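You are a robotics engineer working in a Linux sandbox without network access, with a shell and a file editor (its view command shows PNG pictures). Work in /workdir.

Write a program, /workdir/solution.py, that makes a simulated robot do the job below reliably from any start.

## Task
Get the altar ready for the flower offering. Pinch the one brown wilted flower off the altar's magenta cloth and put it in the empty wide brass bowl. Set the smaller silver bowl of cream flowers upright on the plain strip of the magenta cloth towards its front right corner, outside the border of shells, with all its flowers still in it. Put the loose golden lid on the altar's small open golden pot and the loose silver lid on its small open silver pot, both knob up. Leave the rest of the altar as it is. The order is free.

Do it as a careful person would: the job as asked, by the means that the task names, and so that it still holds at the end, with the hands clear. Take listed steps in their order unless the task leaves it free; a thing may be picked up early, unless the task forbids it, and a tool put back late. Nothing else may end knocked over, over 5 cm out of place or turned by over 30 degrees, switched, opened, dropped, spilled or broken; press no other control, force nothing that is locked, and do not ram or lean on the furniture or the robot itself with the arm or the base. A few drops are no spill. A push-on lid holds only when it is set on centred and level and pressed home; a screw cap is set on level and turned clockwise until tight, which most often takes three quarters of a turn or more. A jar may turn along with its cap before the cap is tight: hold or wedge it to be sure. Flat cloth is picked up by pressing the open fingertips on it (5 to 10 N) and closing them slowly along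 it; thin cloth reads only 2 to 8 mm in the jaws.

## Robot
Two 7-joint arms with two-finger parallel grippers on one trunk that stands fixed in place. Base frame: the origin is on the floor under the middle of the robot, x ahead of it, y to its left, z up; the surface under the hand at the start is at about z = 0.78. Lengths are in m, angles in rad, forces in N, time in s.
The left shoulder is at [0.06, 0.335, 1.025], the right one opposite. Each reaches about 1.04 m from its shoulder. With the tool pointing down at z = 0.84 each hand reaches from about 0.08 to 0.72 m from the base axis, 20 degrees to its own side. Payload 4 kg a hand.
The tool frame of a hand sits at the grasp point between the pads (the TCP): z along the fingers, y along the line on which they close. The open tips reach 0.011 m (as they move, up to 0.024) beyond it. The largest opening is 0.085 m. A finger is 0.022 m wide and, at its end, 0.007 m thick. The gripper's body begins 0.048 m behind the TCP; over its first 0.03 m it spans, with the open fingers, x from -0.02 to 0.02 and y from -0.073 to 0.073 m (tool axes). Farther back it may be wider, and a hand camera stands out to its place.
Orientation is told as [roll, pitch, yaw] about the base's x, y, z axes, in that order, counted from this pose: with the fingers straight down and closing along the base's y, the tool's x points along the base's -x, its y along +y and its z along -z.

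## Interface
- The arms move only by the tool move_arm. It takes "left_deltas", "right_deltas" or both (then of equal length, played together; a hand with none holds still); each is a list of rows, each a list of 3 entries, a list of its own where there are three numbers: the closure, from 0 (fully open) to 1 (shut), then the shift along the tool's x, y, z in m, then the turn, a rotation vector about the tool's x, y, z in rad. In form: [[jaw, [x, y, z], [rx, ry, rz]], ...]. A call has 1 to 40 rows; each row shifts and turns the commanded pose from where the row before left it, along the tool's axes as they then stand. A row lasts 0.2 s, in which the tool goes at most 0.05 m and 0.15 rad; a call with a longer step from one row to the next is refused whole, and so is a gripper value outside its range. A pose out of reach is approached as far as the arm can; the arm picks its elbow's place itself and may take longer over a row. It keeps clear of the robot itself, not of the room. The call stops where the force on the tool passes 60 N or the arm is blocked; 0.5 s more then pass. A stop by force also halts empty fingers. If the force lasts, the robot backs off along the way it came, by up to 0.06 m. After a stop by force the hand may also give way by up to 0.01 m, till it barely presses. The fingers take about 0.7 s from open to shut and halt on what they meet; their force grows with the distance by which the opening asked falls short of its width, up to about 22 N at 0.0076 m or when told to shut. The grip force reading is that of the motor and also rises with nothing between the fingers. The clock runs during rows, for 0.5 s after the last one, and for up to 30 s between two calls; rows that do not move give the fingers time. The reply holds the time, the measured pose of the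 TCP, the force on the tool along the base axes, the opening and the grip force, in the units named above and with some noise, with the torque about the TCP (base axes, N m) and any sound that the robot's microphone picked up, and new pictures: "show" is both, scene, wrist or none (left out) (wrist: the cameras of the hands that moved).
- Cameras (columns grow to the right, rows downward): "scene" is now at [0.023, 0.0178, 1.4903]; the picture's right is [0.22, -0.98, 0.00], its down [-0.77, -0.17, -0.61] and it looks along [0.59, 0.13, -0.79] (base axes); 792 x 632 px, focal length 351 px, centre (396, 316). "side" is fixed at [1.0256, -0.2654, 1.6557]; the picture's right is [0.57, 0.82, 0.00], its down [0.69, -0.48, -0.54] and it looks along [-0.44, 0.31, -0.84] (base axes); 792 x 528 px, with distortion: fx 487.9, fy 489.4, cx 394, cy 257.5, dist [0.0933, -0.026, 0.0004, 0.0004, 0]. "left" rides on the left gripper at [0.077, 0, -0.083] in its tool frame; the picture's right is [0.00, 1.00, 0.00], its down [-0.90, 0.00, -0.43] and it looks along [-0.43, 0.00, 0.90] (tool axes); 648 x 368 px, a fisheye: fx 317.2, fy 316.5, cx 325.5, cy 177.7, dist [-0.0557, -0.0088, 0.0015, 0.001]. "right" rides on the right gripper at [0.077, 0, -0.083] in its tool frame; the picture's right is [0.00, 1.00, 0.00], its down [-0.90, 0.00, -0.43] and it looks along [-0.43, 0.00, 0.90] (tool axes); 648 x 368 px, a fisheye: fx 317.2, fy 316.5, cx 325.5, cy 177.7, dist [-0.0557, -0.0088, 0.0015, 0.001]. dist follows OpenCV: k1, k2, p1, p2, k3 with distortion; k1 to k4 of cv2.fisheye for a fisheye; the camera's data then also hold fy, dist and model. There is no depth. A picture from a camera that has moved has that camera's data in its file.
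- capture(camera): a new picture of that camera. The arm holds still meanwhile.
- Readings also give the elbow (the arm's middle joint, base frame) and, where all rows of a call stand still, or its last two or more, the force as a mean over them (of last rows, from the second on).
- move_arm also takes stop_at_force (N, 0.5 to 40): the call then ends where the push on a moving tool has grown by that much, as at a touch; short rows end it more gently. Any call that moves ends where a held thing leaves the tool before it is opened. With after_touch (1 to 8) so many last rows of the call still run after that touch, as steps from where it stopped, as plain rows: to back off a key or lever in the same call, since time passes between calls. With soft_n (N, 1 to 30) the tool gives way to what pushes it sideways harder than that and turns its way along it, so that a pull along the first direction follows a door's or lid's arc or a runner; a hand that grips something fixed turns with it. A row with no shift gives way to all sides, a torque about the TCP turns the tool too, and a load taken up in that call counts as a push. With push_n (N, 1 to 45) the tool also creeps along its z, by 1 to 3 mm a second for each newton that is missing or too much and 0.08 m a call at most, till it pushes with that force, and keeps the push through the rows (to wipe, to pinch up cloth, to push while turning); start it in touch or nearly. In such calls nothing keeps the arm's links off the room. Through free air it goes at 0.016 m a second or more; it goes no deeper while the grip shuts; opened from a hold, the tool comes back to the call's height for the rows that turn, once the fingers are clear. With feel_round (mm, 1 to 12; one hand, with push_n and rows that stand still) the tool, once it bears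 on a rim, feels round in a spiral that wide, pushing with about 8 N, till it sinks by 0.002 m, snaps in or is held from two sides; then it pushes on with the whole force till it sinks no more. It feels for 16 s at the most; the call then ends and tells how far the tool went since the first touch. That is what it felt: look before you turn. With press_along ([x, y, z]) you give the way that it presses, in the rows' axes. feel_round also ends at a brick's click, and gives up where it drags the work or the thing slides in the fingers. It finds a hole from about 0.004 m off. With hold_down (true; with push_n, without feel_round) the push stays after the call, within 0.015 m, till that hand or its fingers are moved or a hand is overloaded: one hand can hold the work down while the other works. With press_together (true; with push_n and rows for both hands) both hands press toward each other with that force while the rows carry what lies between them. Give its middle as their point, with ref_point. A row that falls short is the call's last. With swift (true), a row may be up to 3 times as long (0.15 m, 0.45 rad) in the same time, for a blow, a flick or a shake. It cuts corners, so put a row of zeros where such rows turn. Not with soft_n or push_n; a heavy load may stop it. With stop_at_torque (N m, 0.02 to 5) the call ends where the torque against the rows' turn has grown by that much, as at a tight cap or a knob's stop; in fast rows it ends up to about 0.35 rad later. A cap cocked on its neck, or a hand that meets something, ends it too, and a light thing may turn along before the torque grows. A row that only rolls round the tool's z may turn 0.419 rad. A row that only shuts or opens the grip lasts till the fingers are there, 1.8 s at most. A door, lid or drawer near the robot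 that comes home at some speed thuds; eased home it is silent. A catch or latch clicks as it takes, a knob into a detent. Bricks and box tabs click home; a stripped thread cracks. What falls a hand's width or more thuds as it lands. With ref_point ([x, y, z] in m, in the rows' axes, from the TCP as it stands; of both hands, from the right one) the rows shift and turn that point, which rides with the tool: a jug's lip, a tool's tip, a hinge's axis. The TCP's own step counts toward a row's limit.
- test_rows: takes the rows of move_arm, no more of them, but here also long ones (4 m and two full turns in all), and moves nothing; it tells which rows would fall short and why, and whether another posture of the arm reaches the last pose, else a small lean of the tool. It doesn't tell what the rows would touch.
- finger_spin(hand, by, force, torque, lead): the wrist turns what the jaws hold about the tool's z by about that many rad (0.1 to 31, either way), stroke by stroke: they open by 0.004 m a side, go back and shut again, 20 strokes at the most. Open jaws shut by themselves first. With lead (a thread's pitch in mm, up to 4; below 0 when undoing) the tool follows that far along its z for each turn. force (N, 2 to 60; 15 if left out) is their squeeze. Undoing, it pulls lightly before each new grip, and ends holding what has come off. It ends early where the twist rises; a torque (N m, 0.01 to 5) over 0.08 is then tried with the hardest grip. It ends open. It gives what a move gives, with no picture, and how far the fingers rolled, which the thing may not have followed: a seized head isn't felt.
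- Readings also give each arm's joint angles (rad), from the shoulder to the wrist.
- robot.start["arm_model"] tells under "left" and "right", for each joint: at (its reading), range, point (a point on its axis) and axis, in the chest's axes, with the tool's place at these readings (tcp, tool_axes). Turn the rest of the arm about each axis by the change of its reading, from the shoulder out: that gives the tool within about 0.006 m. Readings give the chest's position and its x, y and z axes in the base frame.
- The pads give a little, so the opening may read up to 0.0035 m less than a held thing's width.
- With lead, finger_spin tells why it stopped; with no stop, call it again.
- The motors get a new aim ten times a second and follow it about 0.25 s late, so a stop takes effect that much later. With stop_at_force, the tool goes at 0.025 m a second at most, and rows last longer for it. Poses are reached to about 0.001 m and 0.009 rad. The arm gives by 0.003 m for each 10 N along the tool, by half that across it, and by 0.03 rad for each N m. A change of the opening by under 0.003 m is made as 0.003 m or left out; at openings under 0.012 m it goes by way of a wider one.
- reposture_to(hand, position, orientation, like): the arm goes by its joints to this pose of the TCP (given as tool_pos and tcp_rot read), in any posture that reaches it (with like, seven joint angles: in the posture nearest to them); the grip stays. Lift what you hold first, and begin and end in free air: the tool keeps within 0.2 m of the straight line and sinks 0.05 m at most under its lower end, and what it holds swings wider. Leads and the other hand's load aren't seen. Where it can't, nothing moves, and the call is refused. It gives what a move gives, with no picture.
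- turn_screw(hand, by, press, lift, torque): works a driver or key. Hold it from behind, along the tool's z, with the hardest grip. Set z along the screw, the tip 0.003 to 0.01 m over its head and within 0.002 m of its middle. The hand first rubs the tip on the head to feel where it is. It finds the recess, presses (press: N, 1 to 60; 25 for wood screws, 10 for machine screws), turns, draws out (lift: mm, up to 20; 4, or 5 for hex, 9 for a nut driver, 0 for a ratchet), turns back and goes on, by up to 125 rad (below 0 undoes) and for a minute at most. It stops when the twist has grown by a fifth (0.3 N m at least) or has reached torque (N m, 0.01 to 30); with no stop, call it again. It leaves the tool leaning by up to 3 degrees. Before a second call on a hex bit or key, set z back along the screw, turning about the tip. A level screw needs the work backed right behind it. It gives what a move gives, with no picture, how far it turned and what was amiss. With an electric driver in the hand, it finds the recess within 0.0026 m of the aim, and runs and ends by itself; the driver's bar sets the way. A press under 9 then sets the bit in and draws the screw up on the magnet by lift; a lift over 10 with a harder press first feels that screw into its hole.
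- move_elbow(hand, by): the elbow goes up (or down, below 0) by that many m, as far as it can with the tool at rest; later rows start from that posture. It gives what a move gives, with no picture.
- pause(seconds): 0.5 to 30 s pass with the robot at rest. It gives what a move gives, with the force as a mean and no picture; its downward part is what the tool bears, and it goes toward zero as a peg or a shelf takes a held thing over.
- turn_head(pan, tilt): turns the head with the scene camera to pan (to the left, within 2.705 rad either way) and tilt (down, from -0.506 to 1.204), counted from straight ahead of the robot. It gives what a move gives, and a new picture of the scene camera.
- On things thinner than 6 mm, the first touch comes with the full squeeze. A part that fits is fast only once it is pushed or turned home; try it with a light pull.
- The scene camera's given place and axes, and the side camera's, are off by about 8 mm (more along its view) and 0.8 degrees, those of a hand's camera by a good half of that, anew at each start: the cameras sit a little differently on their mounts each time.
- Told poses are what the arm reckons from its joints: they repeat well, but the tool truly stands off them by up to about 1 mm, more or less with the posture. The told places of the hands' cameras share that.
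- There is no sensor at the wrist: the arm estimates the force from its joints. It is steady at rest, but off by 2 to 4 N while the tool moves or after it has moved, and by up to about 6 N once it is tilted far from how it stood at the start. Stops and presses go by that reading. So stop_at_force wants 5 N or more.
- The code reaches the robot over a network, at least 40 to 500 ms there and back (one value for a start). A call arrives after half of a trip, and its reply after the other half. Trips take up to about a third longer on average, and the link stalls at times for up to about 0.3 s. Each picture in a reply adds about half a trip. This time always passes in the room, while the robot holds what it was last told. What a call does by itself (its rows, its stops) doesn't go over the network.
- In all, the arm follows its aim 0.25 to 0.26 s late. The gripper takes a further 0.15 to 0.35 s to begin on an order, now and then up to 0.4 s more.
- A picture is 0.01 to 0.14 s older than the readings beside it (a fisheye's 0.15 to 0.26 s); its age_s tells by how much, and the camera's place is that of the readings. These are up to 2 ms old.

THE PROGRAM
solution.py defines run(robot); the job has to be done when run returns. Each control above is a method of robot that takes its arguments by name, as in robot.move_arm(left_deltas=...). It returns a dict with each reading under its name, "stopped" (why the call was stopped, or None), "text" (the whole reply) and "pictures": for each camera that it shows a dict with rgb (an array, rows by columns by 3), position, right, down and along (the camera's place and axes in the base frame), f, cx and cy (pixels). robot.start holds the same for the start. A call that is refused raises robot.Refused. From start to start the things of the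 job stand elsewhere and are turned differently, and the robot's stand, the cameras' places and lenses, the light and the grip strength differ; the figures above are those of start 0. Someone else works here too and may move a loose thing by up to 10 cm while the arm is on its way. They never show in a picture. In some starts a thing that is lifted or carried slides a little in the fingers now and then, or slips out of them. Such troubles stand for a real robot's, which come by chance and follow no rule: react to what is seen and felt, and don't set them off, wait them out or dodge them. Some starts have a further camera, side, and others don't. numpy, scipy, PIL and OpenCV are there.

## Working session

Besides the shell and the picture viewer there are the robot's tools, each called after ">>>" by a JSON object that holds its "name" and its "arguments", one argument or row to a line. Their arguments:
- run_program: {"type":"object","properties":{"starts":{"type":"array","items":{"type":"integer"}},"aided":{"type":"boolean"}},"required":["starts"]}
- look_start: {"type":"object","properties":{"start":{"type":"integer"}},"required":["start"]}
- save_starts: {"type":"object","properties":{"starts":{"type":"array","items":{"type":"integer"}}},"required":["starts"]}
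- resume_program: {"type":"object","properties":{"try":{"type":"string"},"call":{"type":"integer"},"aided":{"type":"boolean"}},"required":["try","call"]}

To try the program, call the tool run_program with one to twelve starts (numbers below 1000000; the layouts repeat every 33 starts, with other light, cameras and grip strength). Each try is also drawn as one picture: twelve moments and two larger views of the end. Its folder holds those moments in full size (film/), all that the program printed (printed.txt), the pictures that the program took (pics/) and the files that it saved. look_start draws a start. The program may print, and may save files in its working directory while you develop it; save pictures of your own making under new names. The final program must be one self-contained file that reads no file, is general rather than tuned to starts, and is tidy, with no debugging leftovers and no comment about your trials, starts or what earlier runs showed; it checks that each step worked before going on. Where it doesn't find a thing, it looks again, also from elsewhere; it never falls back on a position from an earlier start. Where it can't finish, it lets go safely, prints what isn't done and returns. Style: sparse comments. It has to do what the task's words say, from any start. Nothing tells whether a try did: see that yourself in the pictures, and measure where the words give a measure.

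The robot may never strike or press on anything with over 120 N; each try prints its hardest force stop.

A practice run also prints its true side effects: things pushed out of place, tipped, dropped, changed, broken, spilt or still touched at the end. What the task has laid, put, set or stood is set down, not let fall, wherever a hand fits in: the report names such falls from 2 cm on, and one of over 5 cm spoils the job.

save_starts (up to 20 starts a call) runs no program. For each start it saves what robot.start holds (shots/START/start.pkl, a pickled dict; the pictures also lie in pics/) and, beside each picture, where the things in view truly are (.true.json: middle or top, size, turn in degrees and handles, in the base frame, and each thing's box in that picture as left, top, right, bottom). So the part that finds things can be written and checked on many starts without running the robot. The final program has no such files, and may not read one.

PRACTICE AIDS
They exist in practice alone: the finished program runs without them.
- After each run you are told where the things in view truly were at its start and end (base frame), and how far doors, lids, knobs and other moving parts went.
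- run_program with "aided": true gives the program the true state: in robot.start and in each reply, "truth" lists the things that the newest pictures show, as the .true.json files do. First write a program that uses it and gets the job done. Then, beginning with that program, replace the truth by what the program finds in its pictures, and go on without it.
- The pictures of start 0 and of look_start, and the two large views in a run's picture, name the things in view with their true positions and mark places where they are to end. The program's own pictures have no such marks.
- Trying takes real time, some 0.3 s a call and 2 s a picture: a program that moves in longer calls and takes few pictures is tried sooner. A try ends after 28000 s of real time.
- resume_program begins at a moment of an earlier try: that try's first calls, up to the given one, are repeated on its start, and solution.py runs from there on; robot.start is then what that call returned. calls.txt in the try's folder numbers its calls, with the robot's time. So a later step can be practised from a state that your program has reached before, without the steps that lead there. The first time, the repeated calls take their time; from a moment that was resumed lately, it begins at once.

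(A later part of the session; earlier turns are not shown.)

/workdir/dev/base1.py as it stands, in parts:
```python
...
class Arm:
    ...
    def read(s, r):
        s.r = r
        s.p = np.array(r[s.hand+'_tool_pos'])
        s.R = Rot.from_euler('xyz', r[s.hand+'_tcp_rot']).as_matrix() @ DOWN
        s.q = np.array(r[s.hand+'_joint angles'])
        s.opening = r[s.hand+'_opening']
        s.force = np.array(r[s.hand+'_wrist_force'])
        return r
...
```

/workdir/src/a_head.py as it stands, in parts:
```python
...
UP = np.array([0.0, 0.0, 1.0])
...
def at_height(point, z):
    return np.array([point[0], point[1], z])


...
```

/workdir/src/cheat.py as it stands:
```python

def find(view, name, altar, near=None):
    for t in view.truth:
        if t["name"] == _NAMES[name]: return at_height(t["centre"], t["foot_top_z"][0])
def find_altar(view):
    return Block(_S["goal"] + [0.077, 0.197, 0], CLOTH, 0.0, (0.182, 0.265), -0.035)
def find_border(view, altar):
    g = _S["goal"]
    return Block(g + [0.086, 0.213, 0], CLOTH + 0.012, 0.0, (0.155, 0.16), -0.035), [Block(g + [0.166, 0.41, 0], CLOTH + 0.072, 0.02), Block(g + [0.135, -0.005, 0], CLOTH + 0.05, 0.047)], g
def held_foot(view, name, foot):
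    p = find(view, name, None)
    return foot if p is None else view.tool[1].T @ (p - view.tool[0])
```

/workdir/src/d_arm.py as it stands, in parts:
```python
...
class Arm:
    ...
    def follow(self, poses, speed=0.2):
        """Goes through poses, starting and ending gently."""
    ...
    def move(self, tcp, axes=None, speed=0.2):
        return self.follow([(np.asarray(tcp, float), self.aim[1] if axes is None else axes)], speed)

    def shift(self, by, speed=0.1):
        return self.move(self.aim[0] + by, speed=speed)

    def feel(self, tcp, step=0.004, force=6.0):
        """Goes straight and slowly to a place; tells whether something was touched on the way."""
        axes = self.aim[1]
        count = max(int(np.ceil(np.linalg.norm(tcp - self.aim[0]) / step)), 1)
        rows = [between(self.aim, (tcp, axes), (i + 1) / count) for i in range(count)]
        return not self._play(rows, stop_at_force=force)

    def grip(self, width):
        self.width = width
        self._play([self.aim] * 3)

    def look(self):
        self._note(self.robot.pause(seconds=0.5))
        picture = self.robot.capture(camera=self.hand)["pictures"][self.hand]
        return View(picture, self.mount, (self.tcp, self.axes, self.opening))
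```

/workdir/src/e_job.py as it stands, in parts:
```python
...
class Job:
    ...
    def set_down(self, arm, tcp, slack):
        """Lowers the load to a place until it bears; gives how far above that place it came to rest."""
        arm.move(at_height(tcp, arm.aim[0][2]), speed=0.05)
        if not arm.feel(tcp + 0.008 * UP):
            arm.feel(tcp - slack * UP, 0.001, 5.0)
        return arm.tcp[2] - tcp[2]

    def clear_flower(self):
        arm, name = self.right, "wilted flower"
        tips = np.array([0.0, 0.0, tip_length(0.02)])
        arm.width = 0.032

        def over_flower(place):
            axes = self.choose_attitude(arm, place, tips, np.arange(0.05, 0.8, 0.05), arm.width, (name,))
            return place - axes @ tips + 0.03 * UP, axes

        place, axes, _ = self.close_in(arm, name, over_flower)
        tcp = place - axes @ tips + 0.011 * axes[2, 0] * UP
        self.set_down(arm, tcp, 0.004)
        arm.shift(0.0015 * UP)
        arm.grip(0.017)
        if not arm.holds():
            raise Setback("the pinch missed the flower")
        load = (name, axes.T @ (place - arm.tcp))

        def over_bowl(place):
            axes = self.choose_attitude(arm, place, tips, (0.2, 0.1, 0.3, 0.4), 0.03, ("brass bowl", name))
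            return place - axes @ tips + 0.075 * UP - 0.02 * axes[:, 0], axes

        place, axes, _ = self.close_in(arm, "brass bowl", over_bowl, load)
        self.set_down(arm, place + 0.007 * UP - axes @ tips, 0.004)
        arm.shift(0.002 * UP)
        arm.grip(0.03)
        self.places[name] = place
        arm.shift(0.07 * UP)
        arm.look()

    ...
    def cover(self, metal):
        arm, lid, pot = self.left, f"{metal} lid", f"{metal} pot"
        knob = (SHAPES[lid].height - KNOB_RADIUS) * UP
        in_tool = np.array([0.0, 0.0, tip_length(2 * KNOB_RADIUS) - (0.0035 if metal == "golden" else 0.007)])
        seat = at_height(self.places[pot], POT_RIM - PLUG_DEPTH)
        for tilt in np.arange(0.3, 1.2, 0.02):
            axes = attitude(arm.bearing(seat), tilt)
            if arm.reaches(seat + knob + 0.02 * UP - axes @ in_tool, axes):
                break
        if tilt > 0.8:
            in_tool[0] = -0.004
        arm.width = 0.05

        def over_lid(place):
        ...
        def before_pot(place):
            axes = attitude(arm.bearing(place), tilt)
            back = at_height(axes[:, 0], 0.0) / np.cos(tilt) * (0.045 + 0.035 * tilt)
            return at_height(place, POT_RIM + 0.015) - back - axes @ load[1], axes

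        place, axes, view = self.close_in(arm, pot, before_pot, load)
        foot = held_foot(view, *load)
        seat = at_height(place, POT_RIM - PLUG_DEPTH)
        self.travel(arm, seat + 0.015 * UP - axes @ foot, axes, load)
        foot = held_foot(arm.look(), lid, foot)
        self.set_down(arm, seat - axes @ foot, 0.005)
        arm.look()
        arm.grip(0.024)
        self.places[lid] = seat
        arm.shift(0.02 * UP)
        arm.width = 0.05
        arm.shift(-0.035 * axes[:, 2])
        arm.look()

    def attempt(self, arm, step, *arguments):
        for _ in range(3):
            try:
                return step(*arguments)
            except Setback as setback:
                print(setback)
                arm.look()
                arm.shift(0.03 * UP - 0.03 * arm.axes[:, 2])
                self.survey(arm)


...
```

>>> {"name": "resume_program", "arguments": {
  "try": "008_start1",
  "call": 99,
  "aided": true
}}

```text
start 1: the program ran to its end; ended at 420 s after 78 calls; force stops 0; side effects: kumkum pot lid is still touched; picture: runs/009_start1/film.png
truly, at the start (base frame, m): wilted jasmine flower middle [0.72, -0.241, 0.857], turned -90.0 degrees; brass offering bowl middle [0.515, -0.135, 0.802], turned -90.0 degrees; small flower bowl middle [0.62, -0.051, 0.797], turned -90.0 degrees; magenta cloth top [0.765, -0.263, 0.855], turned -92.0 degrees; golden turmeric pot lid middle [0.347, 0.077, 0.792], turned -101.0 degrees; golden turmeric pot middle [0.742, 0.17, 0.868], turned 68.0 degrees; silver kumkum pot lid middle [0.482, 0.331, 0.799], turned 7.0 degrees; silver kumkum pot middle [0.848, 0.146, 0.867], turned -90.0 degrees; white tube rack middle [0.517, -0.425, 0.9], turned -88.0 degrees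; shallow white basket middle [0.517, -0.425, 0.953], turned -88.0 degrees; cream jasmine flower middle [0.602, -0.051, 0.808], turned -24.0 degrees; cream jasmine flower middle [0.614, -0.069, 0.808], turned 13.0 degrees; cowrie shell middle [0.696, -0.173, 0.86], turned 92.0 degrees; cowrie shell middle [0.698, -0.148, 0.859], turned 87.0 degrees; cream jasmine flower middle [0.604, -0.059, 0.802], turned -178.0 degrees; cowrie shell middle [0.699, -0.122, 0.86], turned -93.0 degrees
truly, at the end (base frame, m): wilted jasmine flower middle [0.513, -0.136, 0.787], turned -123.0 degrees; brass offering bowl middle [0.515, -0.135, 0.802], turned -90.0 degrees; small flower bowl middle [0.765, -0.261, 0.872], turned -61.0 degrees; magenta cloth top [0.765, -0.263, 0.855], turned -92.0 degrees; golden turmeric pot lid middle [0.347, 0.077, 0.792], turned -101.0 degrees; golden turmeric pot middle [0.744, 0.17, 0.868], turned 69.0 degrees; silver kumkum pot lid middle [0.857, 0.12, 0.905], turned 9.0 degrees; silver kumkum pot middle [0.859, 0.119, 0.867], turned -102.0 degrees; cowrie shell middle [0.844, 0.097, 0.859], turned -22.0 degrees; cowrie shell middle [0.824, 0.102, 0.859], turned -1.0 degrees; cowrie shell middle [0.869, 0.093, 0.86], turned 29.0 degrees; cowrie shell middle [0.89, 0.101, 0.859], turned -5.0 degrees; lotus seed middle [0.868, 0.073, 0.859], turned -71.0 degrees; cowrie shell middle [0.803, 0.101, 0.859], turned 1.0 degrees; lotus seed middle [0.841, 0.067, 0.859], turned 50.0 degrees; incense burner lid middle [0.932, 0.147, 0.906], turned -90.0 degrees
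start z 0.9389 Fz -1.7 lid [0.845, 0.146, 0.909] 0 pot [0.848, 0.146] 0
own(2.5, 0) want 0.9262 touch z 0.929 Fz 3.6 lid [0.852, 0.145, 0.899] 0 pot [0.849, 0.146] 1
  after z 0.9278 Fz 6.3 lid [0.853, 0.146, 0.898] 6 pot [0.851, 0.145] 0
  open z 0.9276 Fz 1.0 lid [0.852, 0.146, 0.898] 5 pot [0.851, 0.146] 0
own(0, 2.5) want 0.9256 touch z 0.9283 Fz 1.5 lid [0.852, 0.15, 0.899] 5 pot [0.851, 0.146] 1
  after z 0.9279 Fz 5.0 lid [0.851, 0.149, 0.899] 4 pot [0.851, 0.144] 2
  open z 0.928 Fz 1.8 lid [0.851, 0.147, 0.898] 6 pot [0.85, 0.145] 0
own(-3, 0) want 0.9256 touch z 0.9279 Fz 0.8 lid [0.847, 0.144, 0.899] 0 pot [0.85, 0.145] 0
  after z 0.9275 Fz 4.1 lid [0.847, 0.145, 0.899] 1 pot [0.852, 0.146] 3
  open z 0.9245 Fz 0.8 lid [0.851, 0.144, 0.898] 5 pot [0.852, 0.145] 0
own(0, -3.5) want 0.9253 touch z 0.9284 Fz 2.1 lid [0.853, 0.141, 0.899] 2 pot [0.853, 0.144] 1
  after z 0.9278 Fz 4.7 lid [0.852, 0.142, 0.899] 2 pot [0.853, 0.147] 6
  open z 0.9281 Fz 0.5 lid [0.853, 0.144, 0.898] 9 pot [0.854, 0.147] 0
fr(2.5, 0) want 0.9238 touch z 0.9266 Fz 1.6 lid [0.857, 0.147, 0.899] 1 pot [0.855, 0.147] 0
None [ 3.5 -2.7 -3.2]
  after z 0.9224 Fz 4.0 lid [0.86, 0.144, 0.896] 0 pot [0.86, 0.146] 0
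  open z 0.9221 Fz 1.9 lid [0.863, 0.145, 0.896] 0 pot [0.863, 0.147] 0
fr(0, 2.5) want 0.9232 touch z 0.9258 Fz 3.1 lid [0.862, 0.148, 0.899] 1 pot [0.863, 0.146] 0
None [ 4.  -9.6 -0.3]
  after z 0.9253 Fz 4.4 lid [0.866, 0.138, 0.899] 2 pot [0.857, 0.119] 5
  open z 0.9231 Fz 1.0 lid [0.869, 0.141, 0.898] 17 pot [0.858, 0.119] 0
fr(0, 0) want 0.9210 touch z 0.9234 Fz 3.0 lid [0.855, 0.119, 0.899] 0 pot [0.859, 0.12] 1
None [ 2.9  0.2 -0.8]
  after z 0.9228 Fz 4.7 lid [0.858, 0.12, 0.898] 3 pot [0.862, 0.119] 1
  open z 0.9208 Fz -0.1 lid [0.858, 0.12, 0.898] 6 pot [0.859, 0.119] 0
```

```bash
cd /workdir; ls . src dev runs; df -h /workdir | tail -1; du -sh runs/008_start1; cat runs/008_start1/calls.txt | awk '{printf "%s:%s ", $1, $2}' | head -c 1500
```

```text
.:
__pycache__
dev
pics
runs
shots
solution.py
src
start0

dev:
base0.py
base1.py
cam.py
fix0.npy
fix0r.npy
lg.sh
mont.py
pk.py
summ.py
zoom.py

runs:
003_start0
004_start0
005_start0
006_start0
007_start0
008_start1
008_start16
009_start1

src:
a_head.py
b_view.py
cheat.py
d_arm.py
e_job.py
harness.py
/dev/vda        252G  1.9G   80G   3% /
44M	runs/008_start1
1:5.8 2:11.9 3:13.5 4:14.2 5:18.6 6:21.1 7:22.7 8:23.2 9:27.3 10:28.7 11:29.2 12:31.7 13:33.3 14:33.8 15:37.8 16:39.3 17:39.8 18:46.3 19:47.8 20:48.3 21:50.6 22:52.1 23:52.6 24:55.8 25:57.3 26:57.8 27:61.5 28:63.0 29:63.5 30:65.4 31:67.6 32:71.4 33:73.0 34:75.2 35:83.7 36:85.2 37:85.7 38:87.8 39:91.8 40:95.5 41:97.0 42:99.1 43:101.3 44:102.8 45:103.4 46:105.9 47:107.4 48:107.8 49:109.7 50:113.3 51:115.5 52:120.6 53:122.1 54:122.6 55:124.5 56:126.1 57:130.0 58:132.2 59:134.2 60:135.8 61:136.3 62:140.4 63:144.4 64:148.1 65:152.8 66:154.3 67:154.8 68:158.9 69:160.4 70:160.9 71:163.3 72:164.9 73:165.4 74:169.4 75:170.9 76:171.4 77:176.0 78:177.5 79:178.1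 80:180.4 81:181.9 82:182.5 83:185.4 84:186.8 85:187.3 86:191.1 87:192.6 88:193.1 89:194.9 90:198.2 91:200.4 92:201.9 93:202.4 94:211.4 95:212.9 96:213.4 97:215.7 98:217.2 99:217.7 100:219.6 101:221.0 102:224.6 103:226.1 104:226.7 105:229.0 106:230.8 107:232.6 108:234.2 109:234.7 110:239.1 111:240.6 112:241.1 113:242.9 114:246.1 115:248.3 116:249.8 117:250.3 118:256.0 119:257.6 120:258.1 121:260.6 122:262.1 123:262.6 124:264.4 125:266.1 126:269.8 127:271.4 128:271.9 129:274.1 130:275.9 131:277.8 132:279.3 133:279.8 134:282.9 135:284.4 136:284.9 137:287.4 138:291.1 
```

```bash
cd /workdir; python3 - <<'E'
s=open('src/e_job.py').read()
s=s.replace("arm.grip(0.017)","arm.grip(0.0175)")
s=s.replace("""        self.set_down(arm, place + 0.007 * UP - axes @ tips, 0.004)
        arm.shift(0.002 * UP)
""","""        tcp = place + 0.011 * UP - axes @ tips
        arm.follow([(at_height(tcp, arm.aim[0][2]), axes), (tcp + 0.02 * UP, axes)], 0.1)
        arm.feel(tcp)
""")
s=s.replace("(0.045 + 0.035 * tilt)","np.interp(tilt, (0.6, 1.0), (0.05, 0.09))")
s=s.replace("np.arange(0.3, 1.2, 0.02)","np.arange(0.3 if metal == 'golden' else 0.4, 1.2, 0.02)")
a=s.index("        self.set_down(arm, seat - axes @ foot, 0.005)"); b=s.index("    def attempt")
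s=s[:a]+"""        arm.move(at_height(seat - axes @ foot, arm.aim[0][2]))
        arm.feel(seat + 0.007 * UP - axes @ foot)
        arm.feel(seat + 0.002 * UP - axes @ foot, 0.001, 5.0)
        arm.grip(0.056)
        self.places[lid] = seat
        arm.look()
        arm.shift(0.02 * UP - 0.02 * axes[:, 2])

"""+s[b:]
open('src/e_job.py','w').write(s)
E
cat src/a_head.py src/b_view.py src/d_arm.py src/e_job.py src/harness.py src/cheat.py > solution.py; python3 -m py_compile solution.py
```

```text
(no output)
```

>>> {"name": "run_program", "arguments": {
  "starts": [2,3,4,5,7,9,11,13,15,25],
  "aided": true
}}

```text
start 2: the program ran to its end; ended at 264 s after 173 calls; force stops 0; side effects: wilted flower broken; picture: runs/010_start2/film.png
truly, at the start (base frame, m): wilted jasmine flower middle [0.739, -0.287, 0.857], turned 114.0 degrees; brass offering bowl middle [0.515, -0.185, 0.802], turned -90.0 degrees; small flower bowl middle [0.62, -0.101, 0.797], turned -90.0 degrees; magenta cloth top [0.765, -0.313, 0.855], turned -92.0 degrees; golden turmeric pot lid middle [0.459, 0.106, 0.792], turned -158.0 degrees; golden turmeric pot middle [0.749, 0.114, 0.868], turned -93.0 degrees; silver kumkum pot lid middle [0.415, -0.022, 0.799], turned 65.0 degrees; silver kumkum pot middle [0.848, 0.096, 0.867], turned -90.0 degrees; white tube rack middle [0.517, -0.475, 0.9], turned -88.0 degrees; shallow white basket middle [0.517, -0.475, 0.953], turned -88.0 degrees; cowrie shell middle [0.696, -0.223, 0.86], turned 92.0 degrees; cowrie shell middle [0.705, -0.243, 0.86], turned -1.0 degrees; cowrie shell middle [0.698, -0.198, 0.859], turned 87.0 degrees; cowrie shell middle [0.699, -0.172, 0.86], turned -93.0 degrees; cowrie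 shell middle [0.731, -0.243, 0.859], turned 177.0 degrees; cream jasmine flower middle [0.614, -0.119, 0.808], turned 13.0 degrees
truly, at the end (base frame, m): wilted jasmine flower middle [0.741, -0.278, 0.857], turned 122.0 degrees; brass offering bowl middle [0.515, -0.185, 0.802], turned -90.0 degrees; small flower bowl middle [0.765, -0.314, 0.872], turned -131.0 degrees; magenta cloth top [0.765, -0.313, 0.855], turned -92.0 degrees; golden turmeric pot lid middle [0.748, 0.114, 0.89], turned -144.0 degrees; golden turmeric pot middle [0.749, 0.114, 0.868], turned -92.0 degrees; silver kumkum pot lid middle [0.846, 0.095, 0.896], turned 94.0 degrees; silver kumkum pot middle [0.848, 0.096, 0.867], turned -89.0 degrees; white tube rack middle [0.517, -0.475, 0.9], turned -88.0 degrees; shallow white basket middle [0.517, -0.475, 0.953], turned -88.0 degrees; long cotton wick middle [0.537, 0.512, 0.84], turned -150.0 degrees; tamarind paste dish middle [0.51, 0.39, 0.787], turned -90.0 degrees; brass oil lamp middle [0.55, 0.52, 0.815], turned -150.0 degrees
the pinch missed the flower
the pinch missed the flower
the pinch missed the flower

start 3: the program ran to its end; ended at 332 s after 195 calls; force stops 0; side effects: wilted flower broken; picture: runs/010_start3/film.png
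truly, at the start (base frame, m): wilted jasmine flower middle [0.704, -0.302, 0.857], turned 154.0 degrees; brass offering bowl middle [0.496, -0.191, 0.802], turned -31.0 degrees; small flower bowl middle [0.62, -0.101, 0.797], turned -90.0 degrees; magenta cloth top [0.765, -0.313, 0.855], turned -92.0 degrees; golden turmeric pot lid middle [0.511, 0.111, 0.792], turned 107.0 degrees; golden turmeric pot middle [0.76, 0.116, 0.868], turned -47.0 degrees; silver kumkum pot lid middle [0.37, 0.162, 0.799], turned 82.0 degrees; silver kumkum pot middle [0.859, 0.117, 0.867], turned 55.0 degrees; white tube rack middle [0.517, -0.475, 0.9], turned -88.0 degrees; shallow white basket middle [0.517, -0.475, 0.953], turned -88.0 degrees; cream jasmine flower middle [0.602, -0.101, 0.808], turned -24.0 degrees; teaspoon middle [0.495, -0.015, 0.787], turned -82.0 degrees; cream jasmine flower middle [0.614, -0.119, 0.808], turned 13.0 degrees; cream jasmine flower middle [0.604, -0.109, 0.802], turned -178.0 degrees; cowrie shell middle [0.708, 0.04, 0.86], turned 92.0 degrees; cowrie shell middle [0.696, -0.223, 0.86], turned 92.0 degrees
truly, at the end (base frame, m): wilted jasmine flower middle [0.704, -0.3, 0.857], turned 151.0 degrees; brass offering bowl middle [0.496, -0.191, 0.802], turned -31.0 degrees; small flower bowl middle [0.765, -0.313, 0.872], turned -62.0 degrees; magenta cloth top [0.765, -0.313, 0.855], turned -92.0 degrees; golden turmeric pot lid middle [0.76, 0.116, 0.89], turned 108.0 degrees; golden turmeric pot middle [0.76, 0.116, 0.868], turned -47.0 degrees; silver kumkum pot lid middle [0.859, 0.117, 0.896], turned 93.0 degrees; silver kumkum pot middle [0.859, 0.117, 0.867], turned 55.0 degrees; white tube rack middle [0.517, -0.475, 0.9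], turned -88.0 degrees; shallow white basket middle [0.517, -0.475, 0.953], turned -88.0 degrees; long cotton wick middle [0.537, 0.512, 0.84], turned -150.0 degrees; tamarind paste dish middle [0.51, 0.39, 0.787], turned -90.0 degrees; brass oil lamp middle [0.55, 0.52, 0.815], turned -150.0 degrees; steel water pot middle [0.635, -0.532, 0.813], turned -90.0 degrees
the wilted flower slipped out of the fingers
the pinch missed the flower
the pinch missed the flower
the silver lid slipped out of the fingers

start 4: the program ran to its end; ended at 246 s after 151 calls; force stops 0; side effects: none; picture: runs/010_start4/film.png
truly, at the start (base frame, m): wilted jasmine flower middle [0.702, -0.304, 0.858], turned 53.0 degrees; brass offering bowl middle [0.515, -0.185, 0.802], turned -90.0 degrees; small flower bowl middle [0.62, -0.101, 0.797], turned -90.0 degrees; magenta cloth top [0.765, -0.313, 0.855], turned -92.0 degrees; golden turmeric pot lid middle [0.582, 0.075, 0.792], turned 165.0 degrees; golden turmeric pot middle [0.71, 0.107, 0.868], turned 30.0 degrees; silver kumkum pot lid middle [0.408, 0.135, 0.799], turned -31.0 degrees; silver kumkum pot middle [0.822, 0.12, 0.867], turned 163.0 degrees; white tube rack middle [0.517, -0.475, 0.9], turned -88.0 degrees; shallow white basket middle [0.517, -0.475, 0.953], turned -88.0 degrees; teaspoon middle [0.495, -0.015, 0.787], turned -82.0 degrees; cowrie shell middle [0.708, 0.04, 0.86], turned 92.0 degrees; tamarind paste dish middle [0.51, 0.39, 0.787], turned -90.0 degrees; oiled cotton wick middle [0.713, 0.207, 0.824], turned -54.0 degrees; camphor lump middle [0.692, 0.254, 0.816], turned -48.0 degrees; five-wick brass lamp middle [0.65, 0.246, 0.802], turned -90.0 degrees
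truly, at the end (base frame, m): wilted jasmine flower middle [0.514, -0.185, 0.787], turned 57.0 degrees; brass offering bowl middle [0.515, -0.185, 0.802], turned -90.0 degrees; small flower bowl middle [0.765, -0.314, 0.872], turned -61.0 degrees; magenta cloth top [0.765, -0.313, 0.855], turned -92.0 degrees; golden turmeric pot lid middle [0.709, 0.108, 0.89], turned 155.0 degrees; golden turmeric pot middle [0.71, 0.107, 0.868], turned 30.0 degrees; silver kumkum pot lid middle [0.822, 0.121, 0.896], turned -16.0 degrees; silver kumkum pot middle [0.822, 0.119, 0.867], turned 164.0 degrees; white tube rack middle [0.517, -0.475, 0.9], turned -88.0 degrees; shallow white basket middle [0.517, -0.475, 0.953], turned -88.0 degrees; long cotton wick middle [0.537, 0.512, 0.84], turned -150.0 degrees; tamarind paste dish middle [0.51, 0.39, 0.787], turned -90.0 degrees; brass oil lamp middle [0.55, 0.52, 0.815], turned -150.0 degrees
the golden lid slipped out of the fingers

start 5: the program ran to its end; ended at 208 s after 130 calls; force stops 0; side effects: none; picture: runs/010_start5/film.png
truly, at the start (base frame, m): wilted jasmine flower middle [0.77, -0.241, 0.857], turned -90.0 degrees; brass offering bowl middle [0.546, -0.127, 0.802], turned 109.0 degrees; small flower bowl middle [0.67, -0.051, 0.797], turned -90.0 degrees; magenta cloth top [0.815, -0.263, 0.855], turned -92.0 degrees; golden turmeric pot lid middle [0.596, 0.2, 0.792], turned -169.0 degrees; golden turmeric pot middle [0.805, 0.158, 0.868], turned 179.0 degrees; silver kumkum pot lid middle [0.458, 0.336, 0.799], turned -8.0 degrees; silver kumkum pot middle [0.873, 0.153, 0.867], turned 49.0 degrees; white tube rack middle [0.567, -0.425, 0.9], turned -88.0 degrees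; shallow white basket middle [0.567, -0.425, 0.953], turned -88.0 degrees; soap paste dish middle [0.56, -0.628, 0.787], turned -90.0 degrees
truly, at the end (base frame, m): wilted jasmine flower middle [0.546, -0.127, 0.787], turned -123.0 degrees; brass offering bowl middle [0.546, -0.127, 0.802], turned 109.0 degrees; small flower bowl middle [0.815, -0.263, 0.872], turned -60.0 degrees; magenta cloth top [0.815, -0.263, 0.855], turned -92.0 degrees; golden turmeric pot lid middle [0.806, 0.159, 0.89], turned 161.0 degrees; golden turmeric pot middle [0.805, 0.158, 0.868], turned 179.0 degrees; silver kumkum pot lid middle [0.874, 0.154, 0.898], turned -4.0 degrees; silver kumkum pot middle [0.873, 0.153, 0.867], turned 49.0 degrees; white tube rack middle [0.567, -0.425, 0.9], turned -88.0 degrees; shallow white basket middle [0.567, -0.425, 0.953], turned -88.0 degrees; tamarind paste dish middle [0.56, 0.44, 0.787], turned -90.0 degrees; long cotton wick middle [0.587, 0.562, 0.84], turned -150.0 degrees; brass oil lamp middle [0.6, 0.57, 0.815], turned -150.0 degrees
truly, parts that move: top left drawer unit drawer slides from 0 (shut) to 470 (open) mm: 0 at the start, 0 to 0 on the way, 0 at the end

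start 7: the program ran to its end; ended at 280 s after 173 calls; force stops 0; side effects: bowl flower was pushed out of place; bowl flower was pushed out of place; bowl flower was pushed out of place; bowl flower was pushed out of place; picture: runs/010_start7/film.png
truly, at the start (base frame, m): wilted jasmine flower middle [0.702, -0.205, 0.858], turned -58.0 degrees; brass offering bowl middle [0.515, -0.085, 0.802], turned -90.0 degrees; small flower bowl middle [0.62, -0.001, 0.797], turned -90.0 degrees; magenta cloth top [0.765, -0.213, 0.855], turned -92.0 degrees; golden turmeric pot lid middle [0.377, 0.132, 0.792], turned 69.0 degrees; golden turmeric pot middle [0.711, 0.196, 0.868], turned 5.0 degrees; silver kumkum pot lid middle [0.332, 0.334, 0.799], turned 115.0 degrees; silver kumkum pot middle [0.803, 0.211, 0.867], turned -105.0 degrees; white tube rack middle [0.517, -0.375, 0.9], turned -88.0 degrees; shallow white basket middle [0.517, -0.375, 0.953], turned -88.0 degrees; soap paste dish middle [0.51, -0.578, 0.787], turned -90.0 degrees; steel water jug middle [0.55, -0.68, 0.843], turned -90.0 degrees; teaspoon middle [0.495, 0.085, 0.787], turned -82.0 degrees; cowrie shell middle [0.708, 0.14, 0.86], turned 92.0 degrees; cowrie shell middle [0.706, 0.118, 0.859], turned 93.0 degrees; cowrie shell middle [0.707, 0.088, 0.86], turned -97.0 degrees
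truly, at the end (base frame, m): wilted jasmine flower middle [0.517, -0.085, 0.787], turned -34.0 degrees; brass offering bowl middle [0.515, -0.085, 0.802], turned -90.0 degrees; small flower bowl middle [0.764, -0.213, 0.872], turned -75.0 degrees; magenta cloth top [0.765, -0.213, 0.855], turned -92.0 degrees; golden turmeric pot lid middle [0.711, 0.196, 0.89], turned 98.0 degrees; golden turmeric pot middle [0.712, 0.196, 0.868], turned 6.0 degrees; silver kumkum pot lid middle [0.804, 0.211, 0.896], turned -166.0 degrees; silver kumkum pot middle [0.803, 0.211, 0.867], turned -104.0 degrees; white tube rack middle [0.517, -0.375, 0.9], turned -88.0 degrees; shallow white basket middle [0.517, -0.375, 0.953], turned -88.0 degrees; tamarind paste dish middle [0.51, 0.49, 0.787], turned -90.0 degrees; long cotton wick middle [0.537, 0.612, 0.84], turned -150.0 degrees; soap paste dish middle [0.51, -0.578, 0.787], turned -90.0 degrees; brass oil lamp middle [0.55, 0.62, 0.815], turned -150.0 degrees; steel water jug middle [0.55, -0.68, 0.843], turned -90.0 degrees; steel water pot middle [0.635, -0.432, 0.813], turned -90.0 degrees
truly, parts that move: top left drawer unit drawer slides from 0 (shut) to 470 (open) mm: 0 at the start, 0 to 0 on the way, 0 at the end
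the right hand did not get where it should
the silver lid slipped out of the fingers

start 9: the program ran to its end; ended at 226 s after 130 calls; force stops 0; side effects: none; picture: runs/010_start9/film.png
truly, at the start (base frame, m): wilted jasmine flower middle [0.717, -0.179, 0.857], turned -105.0 degrees; brass offering bowl middle [0.515, -0.085, 0.802], turned -90.0 degrees; small flower bowl middle [0.62, -0.001, 0.797], turned -90.0 degrees; magenta cloth top [0.765, -0.213, 0.855], turned -92.0 degrees; golden turmeric pot lid middle [0.38, 0.238, 0.792], turned -118.0 degrees; golden turmeric pot middle [0.744, 0.207, 0.868], turned 22.0 degrees; silver kumkum pot lid middle [0.499, 0.322, 0.799], turned -173.0 degrees; silver kumkum pot middle [0.842, 0.222, 0.867], turned 162.0 degrees; white tube rack middle [0.517, -0.375, 0.9], turned -88.0 degrees; shallow white basket middle [0.517, -0.375, 0.953], turned -88.0 degrees; soap paste dish middle [0.51, -0.578, 0.787], turned -90.0 degrees; steel water jug middle [0.55, -0.68, 0.843], turned -90.0 degrees; teaspoon middle [0.495, 0.085, 0.787], turned -82.0 degrees; cowrie shell middle [0.708, 0.14, 0.86], turned 92.0 degrees; cowrie shell middle [0.706, 0.118, 0.859], turned 93.0 degrees; cowrie shell middle [0.707, 0.088, 0.86], turned -97.0 degrees
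truly, at the end (base frame, m): wilted jasmine flower middle [0.517, -0.086, 0.787], turned -165.0 degrees; brass offering bowl middle [0.515, -0.085, 0.802], turned -90.0 degrees; small flower bowl middle [0.766, -0.213, 0.872], turned -74.0 degrees; magenta cloth top [0.765, -0.213, 0.855], turned -92.0 degrees; golden turmeric pot lid middle [0.745, 0.208, 0.89], turned -76.0 degrees; golden turmeric pot middle [0.745, 0.207, 0.868], turned 22.0 degrees; silver kumkum pot lid middle [0.842, 0.222, 0.898], turned -173.0 degrees; silver kumkum pot middle [0.842, 0.222, 0.867], turned 162.0 degrees; white tube rack middle [0.517, -0.375, 0.9], turned -88.0 degrees; shallow white basket middle [0.517, -0.375, 0.953], turned -88.0 degrees; tamarind paste dish middle [0.51, 0.49, 0.787], turned -90.0 degrees; long cotton wick middle [0.537, 0.612, 0.84], turned -150.0 degrees; soap paste dish middle [0.51, -0.578, 0.787], turned -90.0 degrees; brass oil lamp middle [0.55, 0.62, 0.815], turned -150.0 degrees; steel water jug middle [0.55, -0.68, 0.843], turned -90.0 degrees; steel water pot middle [0.635, -0.432, 0.813], turned -90.0 degrees

start 11: the program ran to its end; ended at 231 s after 151 calls; force stops 0; side effects: none; picture: runs/010_start11/film.png
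truly, at the start (base frame, m): wilted jasmine flower middle [0.72, -0.191, 0.857], turned -90.0 degrees; brass offering bowl middle [0.515, -0.085, 0.802], turned -90.0 degrees; small flower bowl middle [0.62, -0.001, 0.797], turned -90.0 degrees; magenta cloth top [0.765, -0.213, 0.855], turned -92.0 degrees; golden turmeric pot lid middle [0.481, 0.287, 0.792], turned 93.0 degrees; golden turmeric pot middle [0.744, 0.205, 0.868], turned 141.0 degrees; silver kumkum pot lid middle [0.359, 0.357, 0.799], turned -164.0 degrees; silver kumkum pot middle [0.828, 0.223, 0.867], turned -15.0 degrees; white tube rack middle [0.517, -0.375, 0.9], turned -88.0 degrees; shallow white basket middle [0.517, -0.375, 0.953], turned -88.0 degrees; cowrie shell middle [0.708, 0.14, 0.86], turned 92.0 degrees; oiled cotton wick middle [0.713, 0.307, 0.824], turned -54.0 degrees; cowrie shell middle [0.706, 0.118, 0.859], turned 93.0 degrees; camphor lump middle [0.692, 0.354, 0.816], turned -48.0 degrees; cowrie shell middle [0.728, 0.146, 0.859], turned 1.0 degrees; five-wick brass lamp middle [0.65, 0.346, 0.802], turned -90.0 degrees
truly, at the end (base frame, m): wilted jasmine flower middle [0.514, -0.084, 0.787], turned -118.0 degrees; brass offering bowl middle [0.515, -0.085, 0.802], turned -90.0 degrees; small flower bowl middle [0.763, -0.211, 0.872], turned -73.0 degrees; magenta cloth top [0.765, -0.213, 0.855], turned -92.0 degrees; golden turmeric pot lid middle [0.744, 0.205, 0.89], turned 3.0 degrees; golden turmeric pot middle [0.744, 0.205, 0.868], turned 141.0 degrees; silver kumkum pot lid middle [0.825, 0.222, 0.898], turned -121.0 degrees; silver kumkum pot middle [0.825, 0.222, 0.867], turned -19.0 degrees; white tube rack middle [0.517, -0.375, 0.9], turned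 -88.0 degrees; shallow white basket middle [0.517, -0.375, 0.953], turned -88.0 degrees; tamarind paste dish middle [0.51, 0.49, 0.787], turned -90.0 degrees; long cotton wick middle [0.537, 0.612, 0.84], turned -150.0 degrees; soap paste dish middle [0.51, -0.578, 0.787], turned -90.0 degrees; brass oil lamp middle [0.55, 0.62, 0.815], turned -150.0 degrees; steel water pot middle [0.635, -0.432, 0.813], turned -90.0 degrees; steel water jug middle [0.55, -0.68, 0.843], turned -90.0 degrees
truly, parts that move: top left drawer unit drawer slides from 0 (shut) to 470 (open) mm: 0 at the start, 0 to 0 on the way, 0 at the end
the golden lid slipped out of the fingers

start 13: the program ran to its end; ended at 220 s after 130 calls; force stops 0; side effects: none; picture: runs/010_start13/film.png
truly, at the start (base frame, m): wilted jasmine flower middle [0.734, -0.253, 0.857], turned 153.0 degrees; brass offering bowl middle [0.498, -0.135, 0.802], turned 58.0 degrees; small flower bowl middle [0.62, -0.051, 0.797], turned -90.0 degrees; magenta cloth top [0.765, -0.262, 0.855], turned -92.0 degrees; golden turmeric pot lid middle [0.502, 0.26, 0.792], turned 114.0 degrees; golden turmeric pot middle [0.708, 0.155, 0.868], turned -36.0 degrees; silver kumkum pot lid middle [0.424, 0.024, 0.799], turned 9.0 degrees; silver kumkum pot middle [0.836, 0.15, 0.867], turned -73.0 degrees; white tube rack middle [0.517, -0.425, 0.9], turned -88.0 degrees; shallow white basket middle [0.517, -0.425, 0.953], turned -88.0 degrees; teaspoon middle [0.495, 0.035, 0.787], turned -82.0 degrees; cowrie shell middle [0.708, 0.091, 0.86], turned 92.0 degrees; cowrie shell middle [0.706, 0.068, 0.859], turned 93.0 degrees; cowrie shell middle [0.707, 0.038, 0.86], turned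 -97.0 degrees; cowrie shell middle [0.728, 0.096, 0.859], turned 1.0 degrees; soap paste dish middle [0.51, -0.628, 0.787], turned -90.0 degrees
truly, at the end (base frame, m): wilted jasmine flower middle [0.498, -0.137, 0.787], turned 168.0 degrees; brass offering bowl middle [0.498, -0.135, 0.802], turned 57.0 degrees; small flower bowl middle [0.765, -0.261, 0.872], turned -62.0 degrees; magenta cloth top [0.765, -0.262, 0.855], turned -92.0 degrees; golden turmeric pot lid middle [0.708, 0.156, 0.89], turned 108.0 degrees; golden turmeric pot middle [0.708, 0.155, 0.868], turned -36.0 degrees; silver kumkum pot lid middle [0.836, 0.149, 0.896], turned 37.0 degrees; silver kumkum pot middle [0.836, 0.15, 0.867], turned -73.0 degrees; white tube rack middle [0.517, -0.425, 0.9], turned -88.0 degrees; shallow white basket middle [0.517, -0.425, 0.953], turned -88.0 degrees; long cotton wick middle [0.536, 0.562, 0.84], turned -150.0 degrees; tamarind paste dish middle [0.51, 0.44, 0.787], turned -90.0 degrees; brass oil lamp middle [0.55, 0.57, 0.815], turned -150.0 degrees; soap paste dish middle [0.51, -0.628, 0.787], turned -90.0 degrees; steel water pot middle [0.636, -0.482, 0.813], turned -90.0 degrees

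start 15: the program ran to its end; ended at 332 s after 200 calls; force stops 0; side effects: wilted flower was dropped, not set down; picture: runs/010_start15/film.png
truly, at the start (base frame, m): wilted jasmine flower middle [0.731, -0.254, 0.857], turned 85.0 degrees; brass offering bowl middle [0.515, -0.135, 0.802], turned -90.0 degrees; small flower bowl middle [0.62, -0.051, 0.797], turned -90.0 degrees; magenta cloth top [0.765, -0.263, 0.855], turned -92.0 degrees; golden turmeric pot lid middle [0.398, -0.054, 0.792], turned 64.0 degrees; golden turmeric pot middle [0.73, 0.166, 0.868], turned -123.0 degrees; silver kumkum pot lid middle [0.423, 0.349, 0.799], turned -73.0 degrees; silver kumkum pot middle [1.003, 0.142, 0.867], turned 79.0 degrees; white tube rack middle [0.517, -0.425, 0.9], turned -88.0 degrees; shallow white basket middle [0.517, -0.425, 0.953], turned -88.0 degrees; teaspoon middle [0.495, 0.035, 0.787], turned -82.0 degrees; cowrie shell middle [0.708, 0.09, 0.86], turned 92.0 degrees; cowrie shell middle [0.706, 0.068, 0.859], turned 93.0 degrees; cowrie shell middle [0.707, 0.038, 0.86], turned -97.0 degrees; cream jasmine flower middle [0.615, -0.034, 0.808], turned 176.0 degrees; cowrie shell middle [0.728, 0.096, 0.859], turned 1.0 degrees
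truly, at the end (base frame, m): wilted jasmine flower middle [0.492, -0.132, 0.787], turned 114.0 degrees; brass offering bowl middle [0.515, -0.135, 0.802], turned -90.0 degrees; small flower bowl middle [0.764, -0.263, 0.872], turned -61.0 degrees; magenta cloth top [0.765, -0.263, 0.855], turned -92.0 degrees; golden turmeric pot lid middle [0.73, 0.166, 0.89], turned 99.0 degrees; golden turmeric pot middle [0.73, 0.166, 0.868], turned -122.0 degrees; silver kumkum pot lid middle [0.348, 0.252, 0.792], turned 136.0 degrees; silver kumkum pot middle [1.003, 0.142, 0.867], turned 79.0 degrees; white tube rack middle [0.517, -0.425, 0.9], turned -88.0 degrees; shallow white basket middle [0.517, -0.425, 0.953], turned -88.0 degrees; long cotton wick middle [0.537, 0.562, 0.84], turned -150.0 degrees; tamarind paste dish middle [0.51, 0.44, 0.787], turned -90.0 degrees; brass oil lamp middle [0.55, 0.57, 0.815], turned -150.0 degrees; soap paste dish middle [0.51, -0.628, 0.787], turned -90.0 degrees; steel water pot middle [0.635, -0.482, 0.813], turned -90.0 degrees
truly, parts that move: top left drawer unit drawer slides from 0 (shut) to 470 (open) mm: 0 at the start, 0 to 0 on the way, 0 at the end
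the wilted flower slipped out of the fingers
the pinch missed the flower
the pinch missed the flower
the left hand did not get where it should
the left hand did not get where it should
the left hand did not get where it should

start 25: the program ran to its end; ended at 285 s after 148 calls; force stops 0; side effects: none; picture: runs/010_start25/film.png
truly, at the start (base frame, m): wilted jasmine flower middle [0.72, -0.191, 0.857], turned -90.0 degrees; brass offering bowl middle [0.515, -0.085, 0.802], turned -90.0 degrees; small flower bowl middle [0.62, -0.001, 0.797], turned -90.0 degrees; magenta cloth top [0.765, -0.213, 0.855], turned -92.0 degrees; golden turmeric pot lid middle [0.426, 0.055, 0.792], turned -54.0 degrees; golden turmeric pot middle [0.729, 0.202, 0.868], turned -51.0 degrees; silver kumkum pot lid middle [0.318, 0.197, 0.799], turned -15.0 degrees; silver kumkum pot middle [0.805, 0.213, 0.867], turned -51.0 degrees; white tube rack middle [0.517, -0.375, 0.9], turned -88.0 degrees; shallow white basket middle [0.517, -0.375, 0.953], turned -88.0 degrees; teaspoon middle [0.495, 0.085, 0.787], turned -82.0 degrees; cowrie shell middle [0.696, -0.123, 0.86], turned 92.0 degrees; cowrie shell middle [0.698, -0.098, 0.859], turned 87.0 degrees; cowrie shell middle [0.706, -0.143, 0.86], turned -1.0 degrees; cowrie shell middle [0.699, -0.072, 0.86], turned -93.0 degrees; cream jasmine flower middle [0.614, -0.019, 0.808], turned 13.0 degrees
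truly, at the end (base frame, m): wilted jasmine flower middle [0.513, -0.084, 0.787], turned -112.0 degrees; brass offering bowl middle [0.515, -0.085, 0.802], turned -90.0 degrees; small flower bowl middle [0.765, -0.212, 0.872], turned -73.0 degrees; magenta cloth top [0.765, -0.213, 0.855], turned -92.0 degrees; golden turmeric pot lid middle [0.727, 0.202, 0.89], turned -30.0 degrees; golden turmeric pot middle [0.728, 0.202, 0.868], turned -52.0 degrees; silver kumkum pot lid middle [0.805, 0.212, 0.898], turned 29.0 degrees; silver kumkum pot middle [0.805, 0.213, 0.867], turned -51.0 degrees; white tube rack middle [0.517, -0.375, 0.9], turned -88.0 degrees; shallow white basket middle [0.517, -0.375, 0.953], turned -88.0 degrees; tamarind paste dish middle [0.51, 0.49, 0.787], turned -90.0 degrees; long cotton wick middle [0.537, 0.612, 0.84], turned -150.0 degrees; soap paste dish middle [0.51, -0.578, 0.787], turned -90.0 degrees; brass oil lamp middle [0.55, 0.62, 0.815], turned -150.0 degrees; steel water pot middle [0.635, -0.432, 0.813], turned -90.0 degrees; steel water jug middle [0.55, -0.68, 0.843], turned -90.0 degrees
the grip missed the silver lid's knob
```

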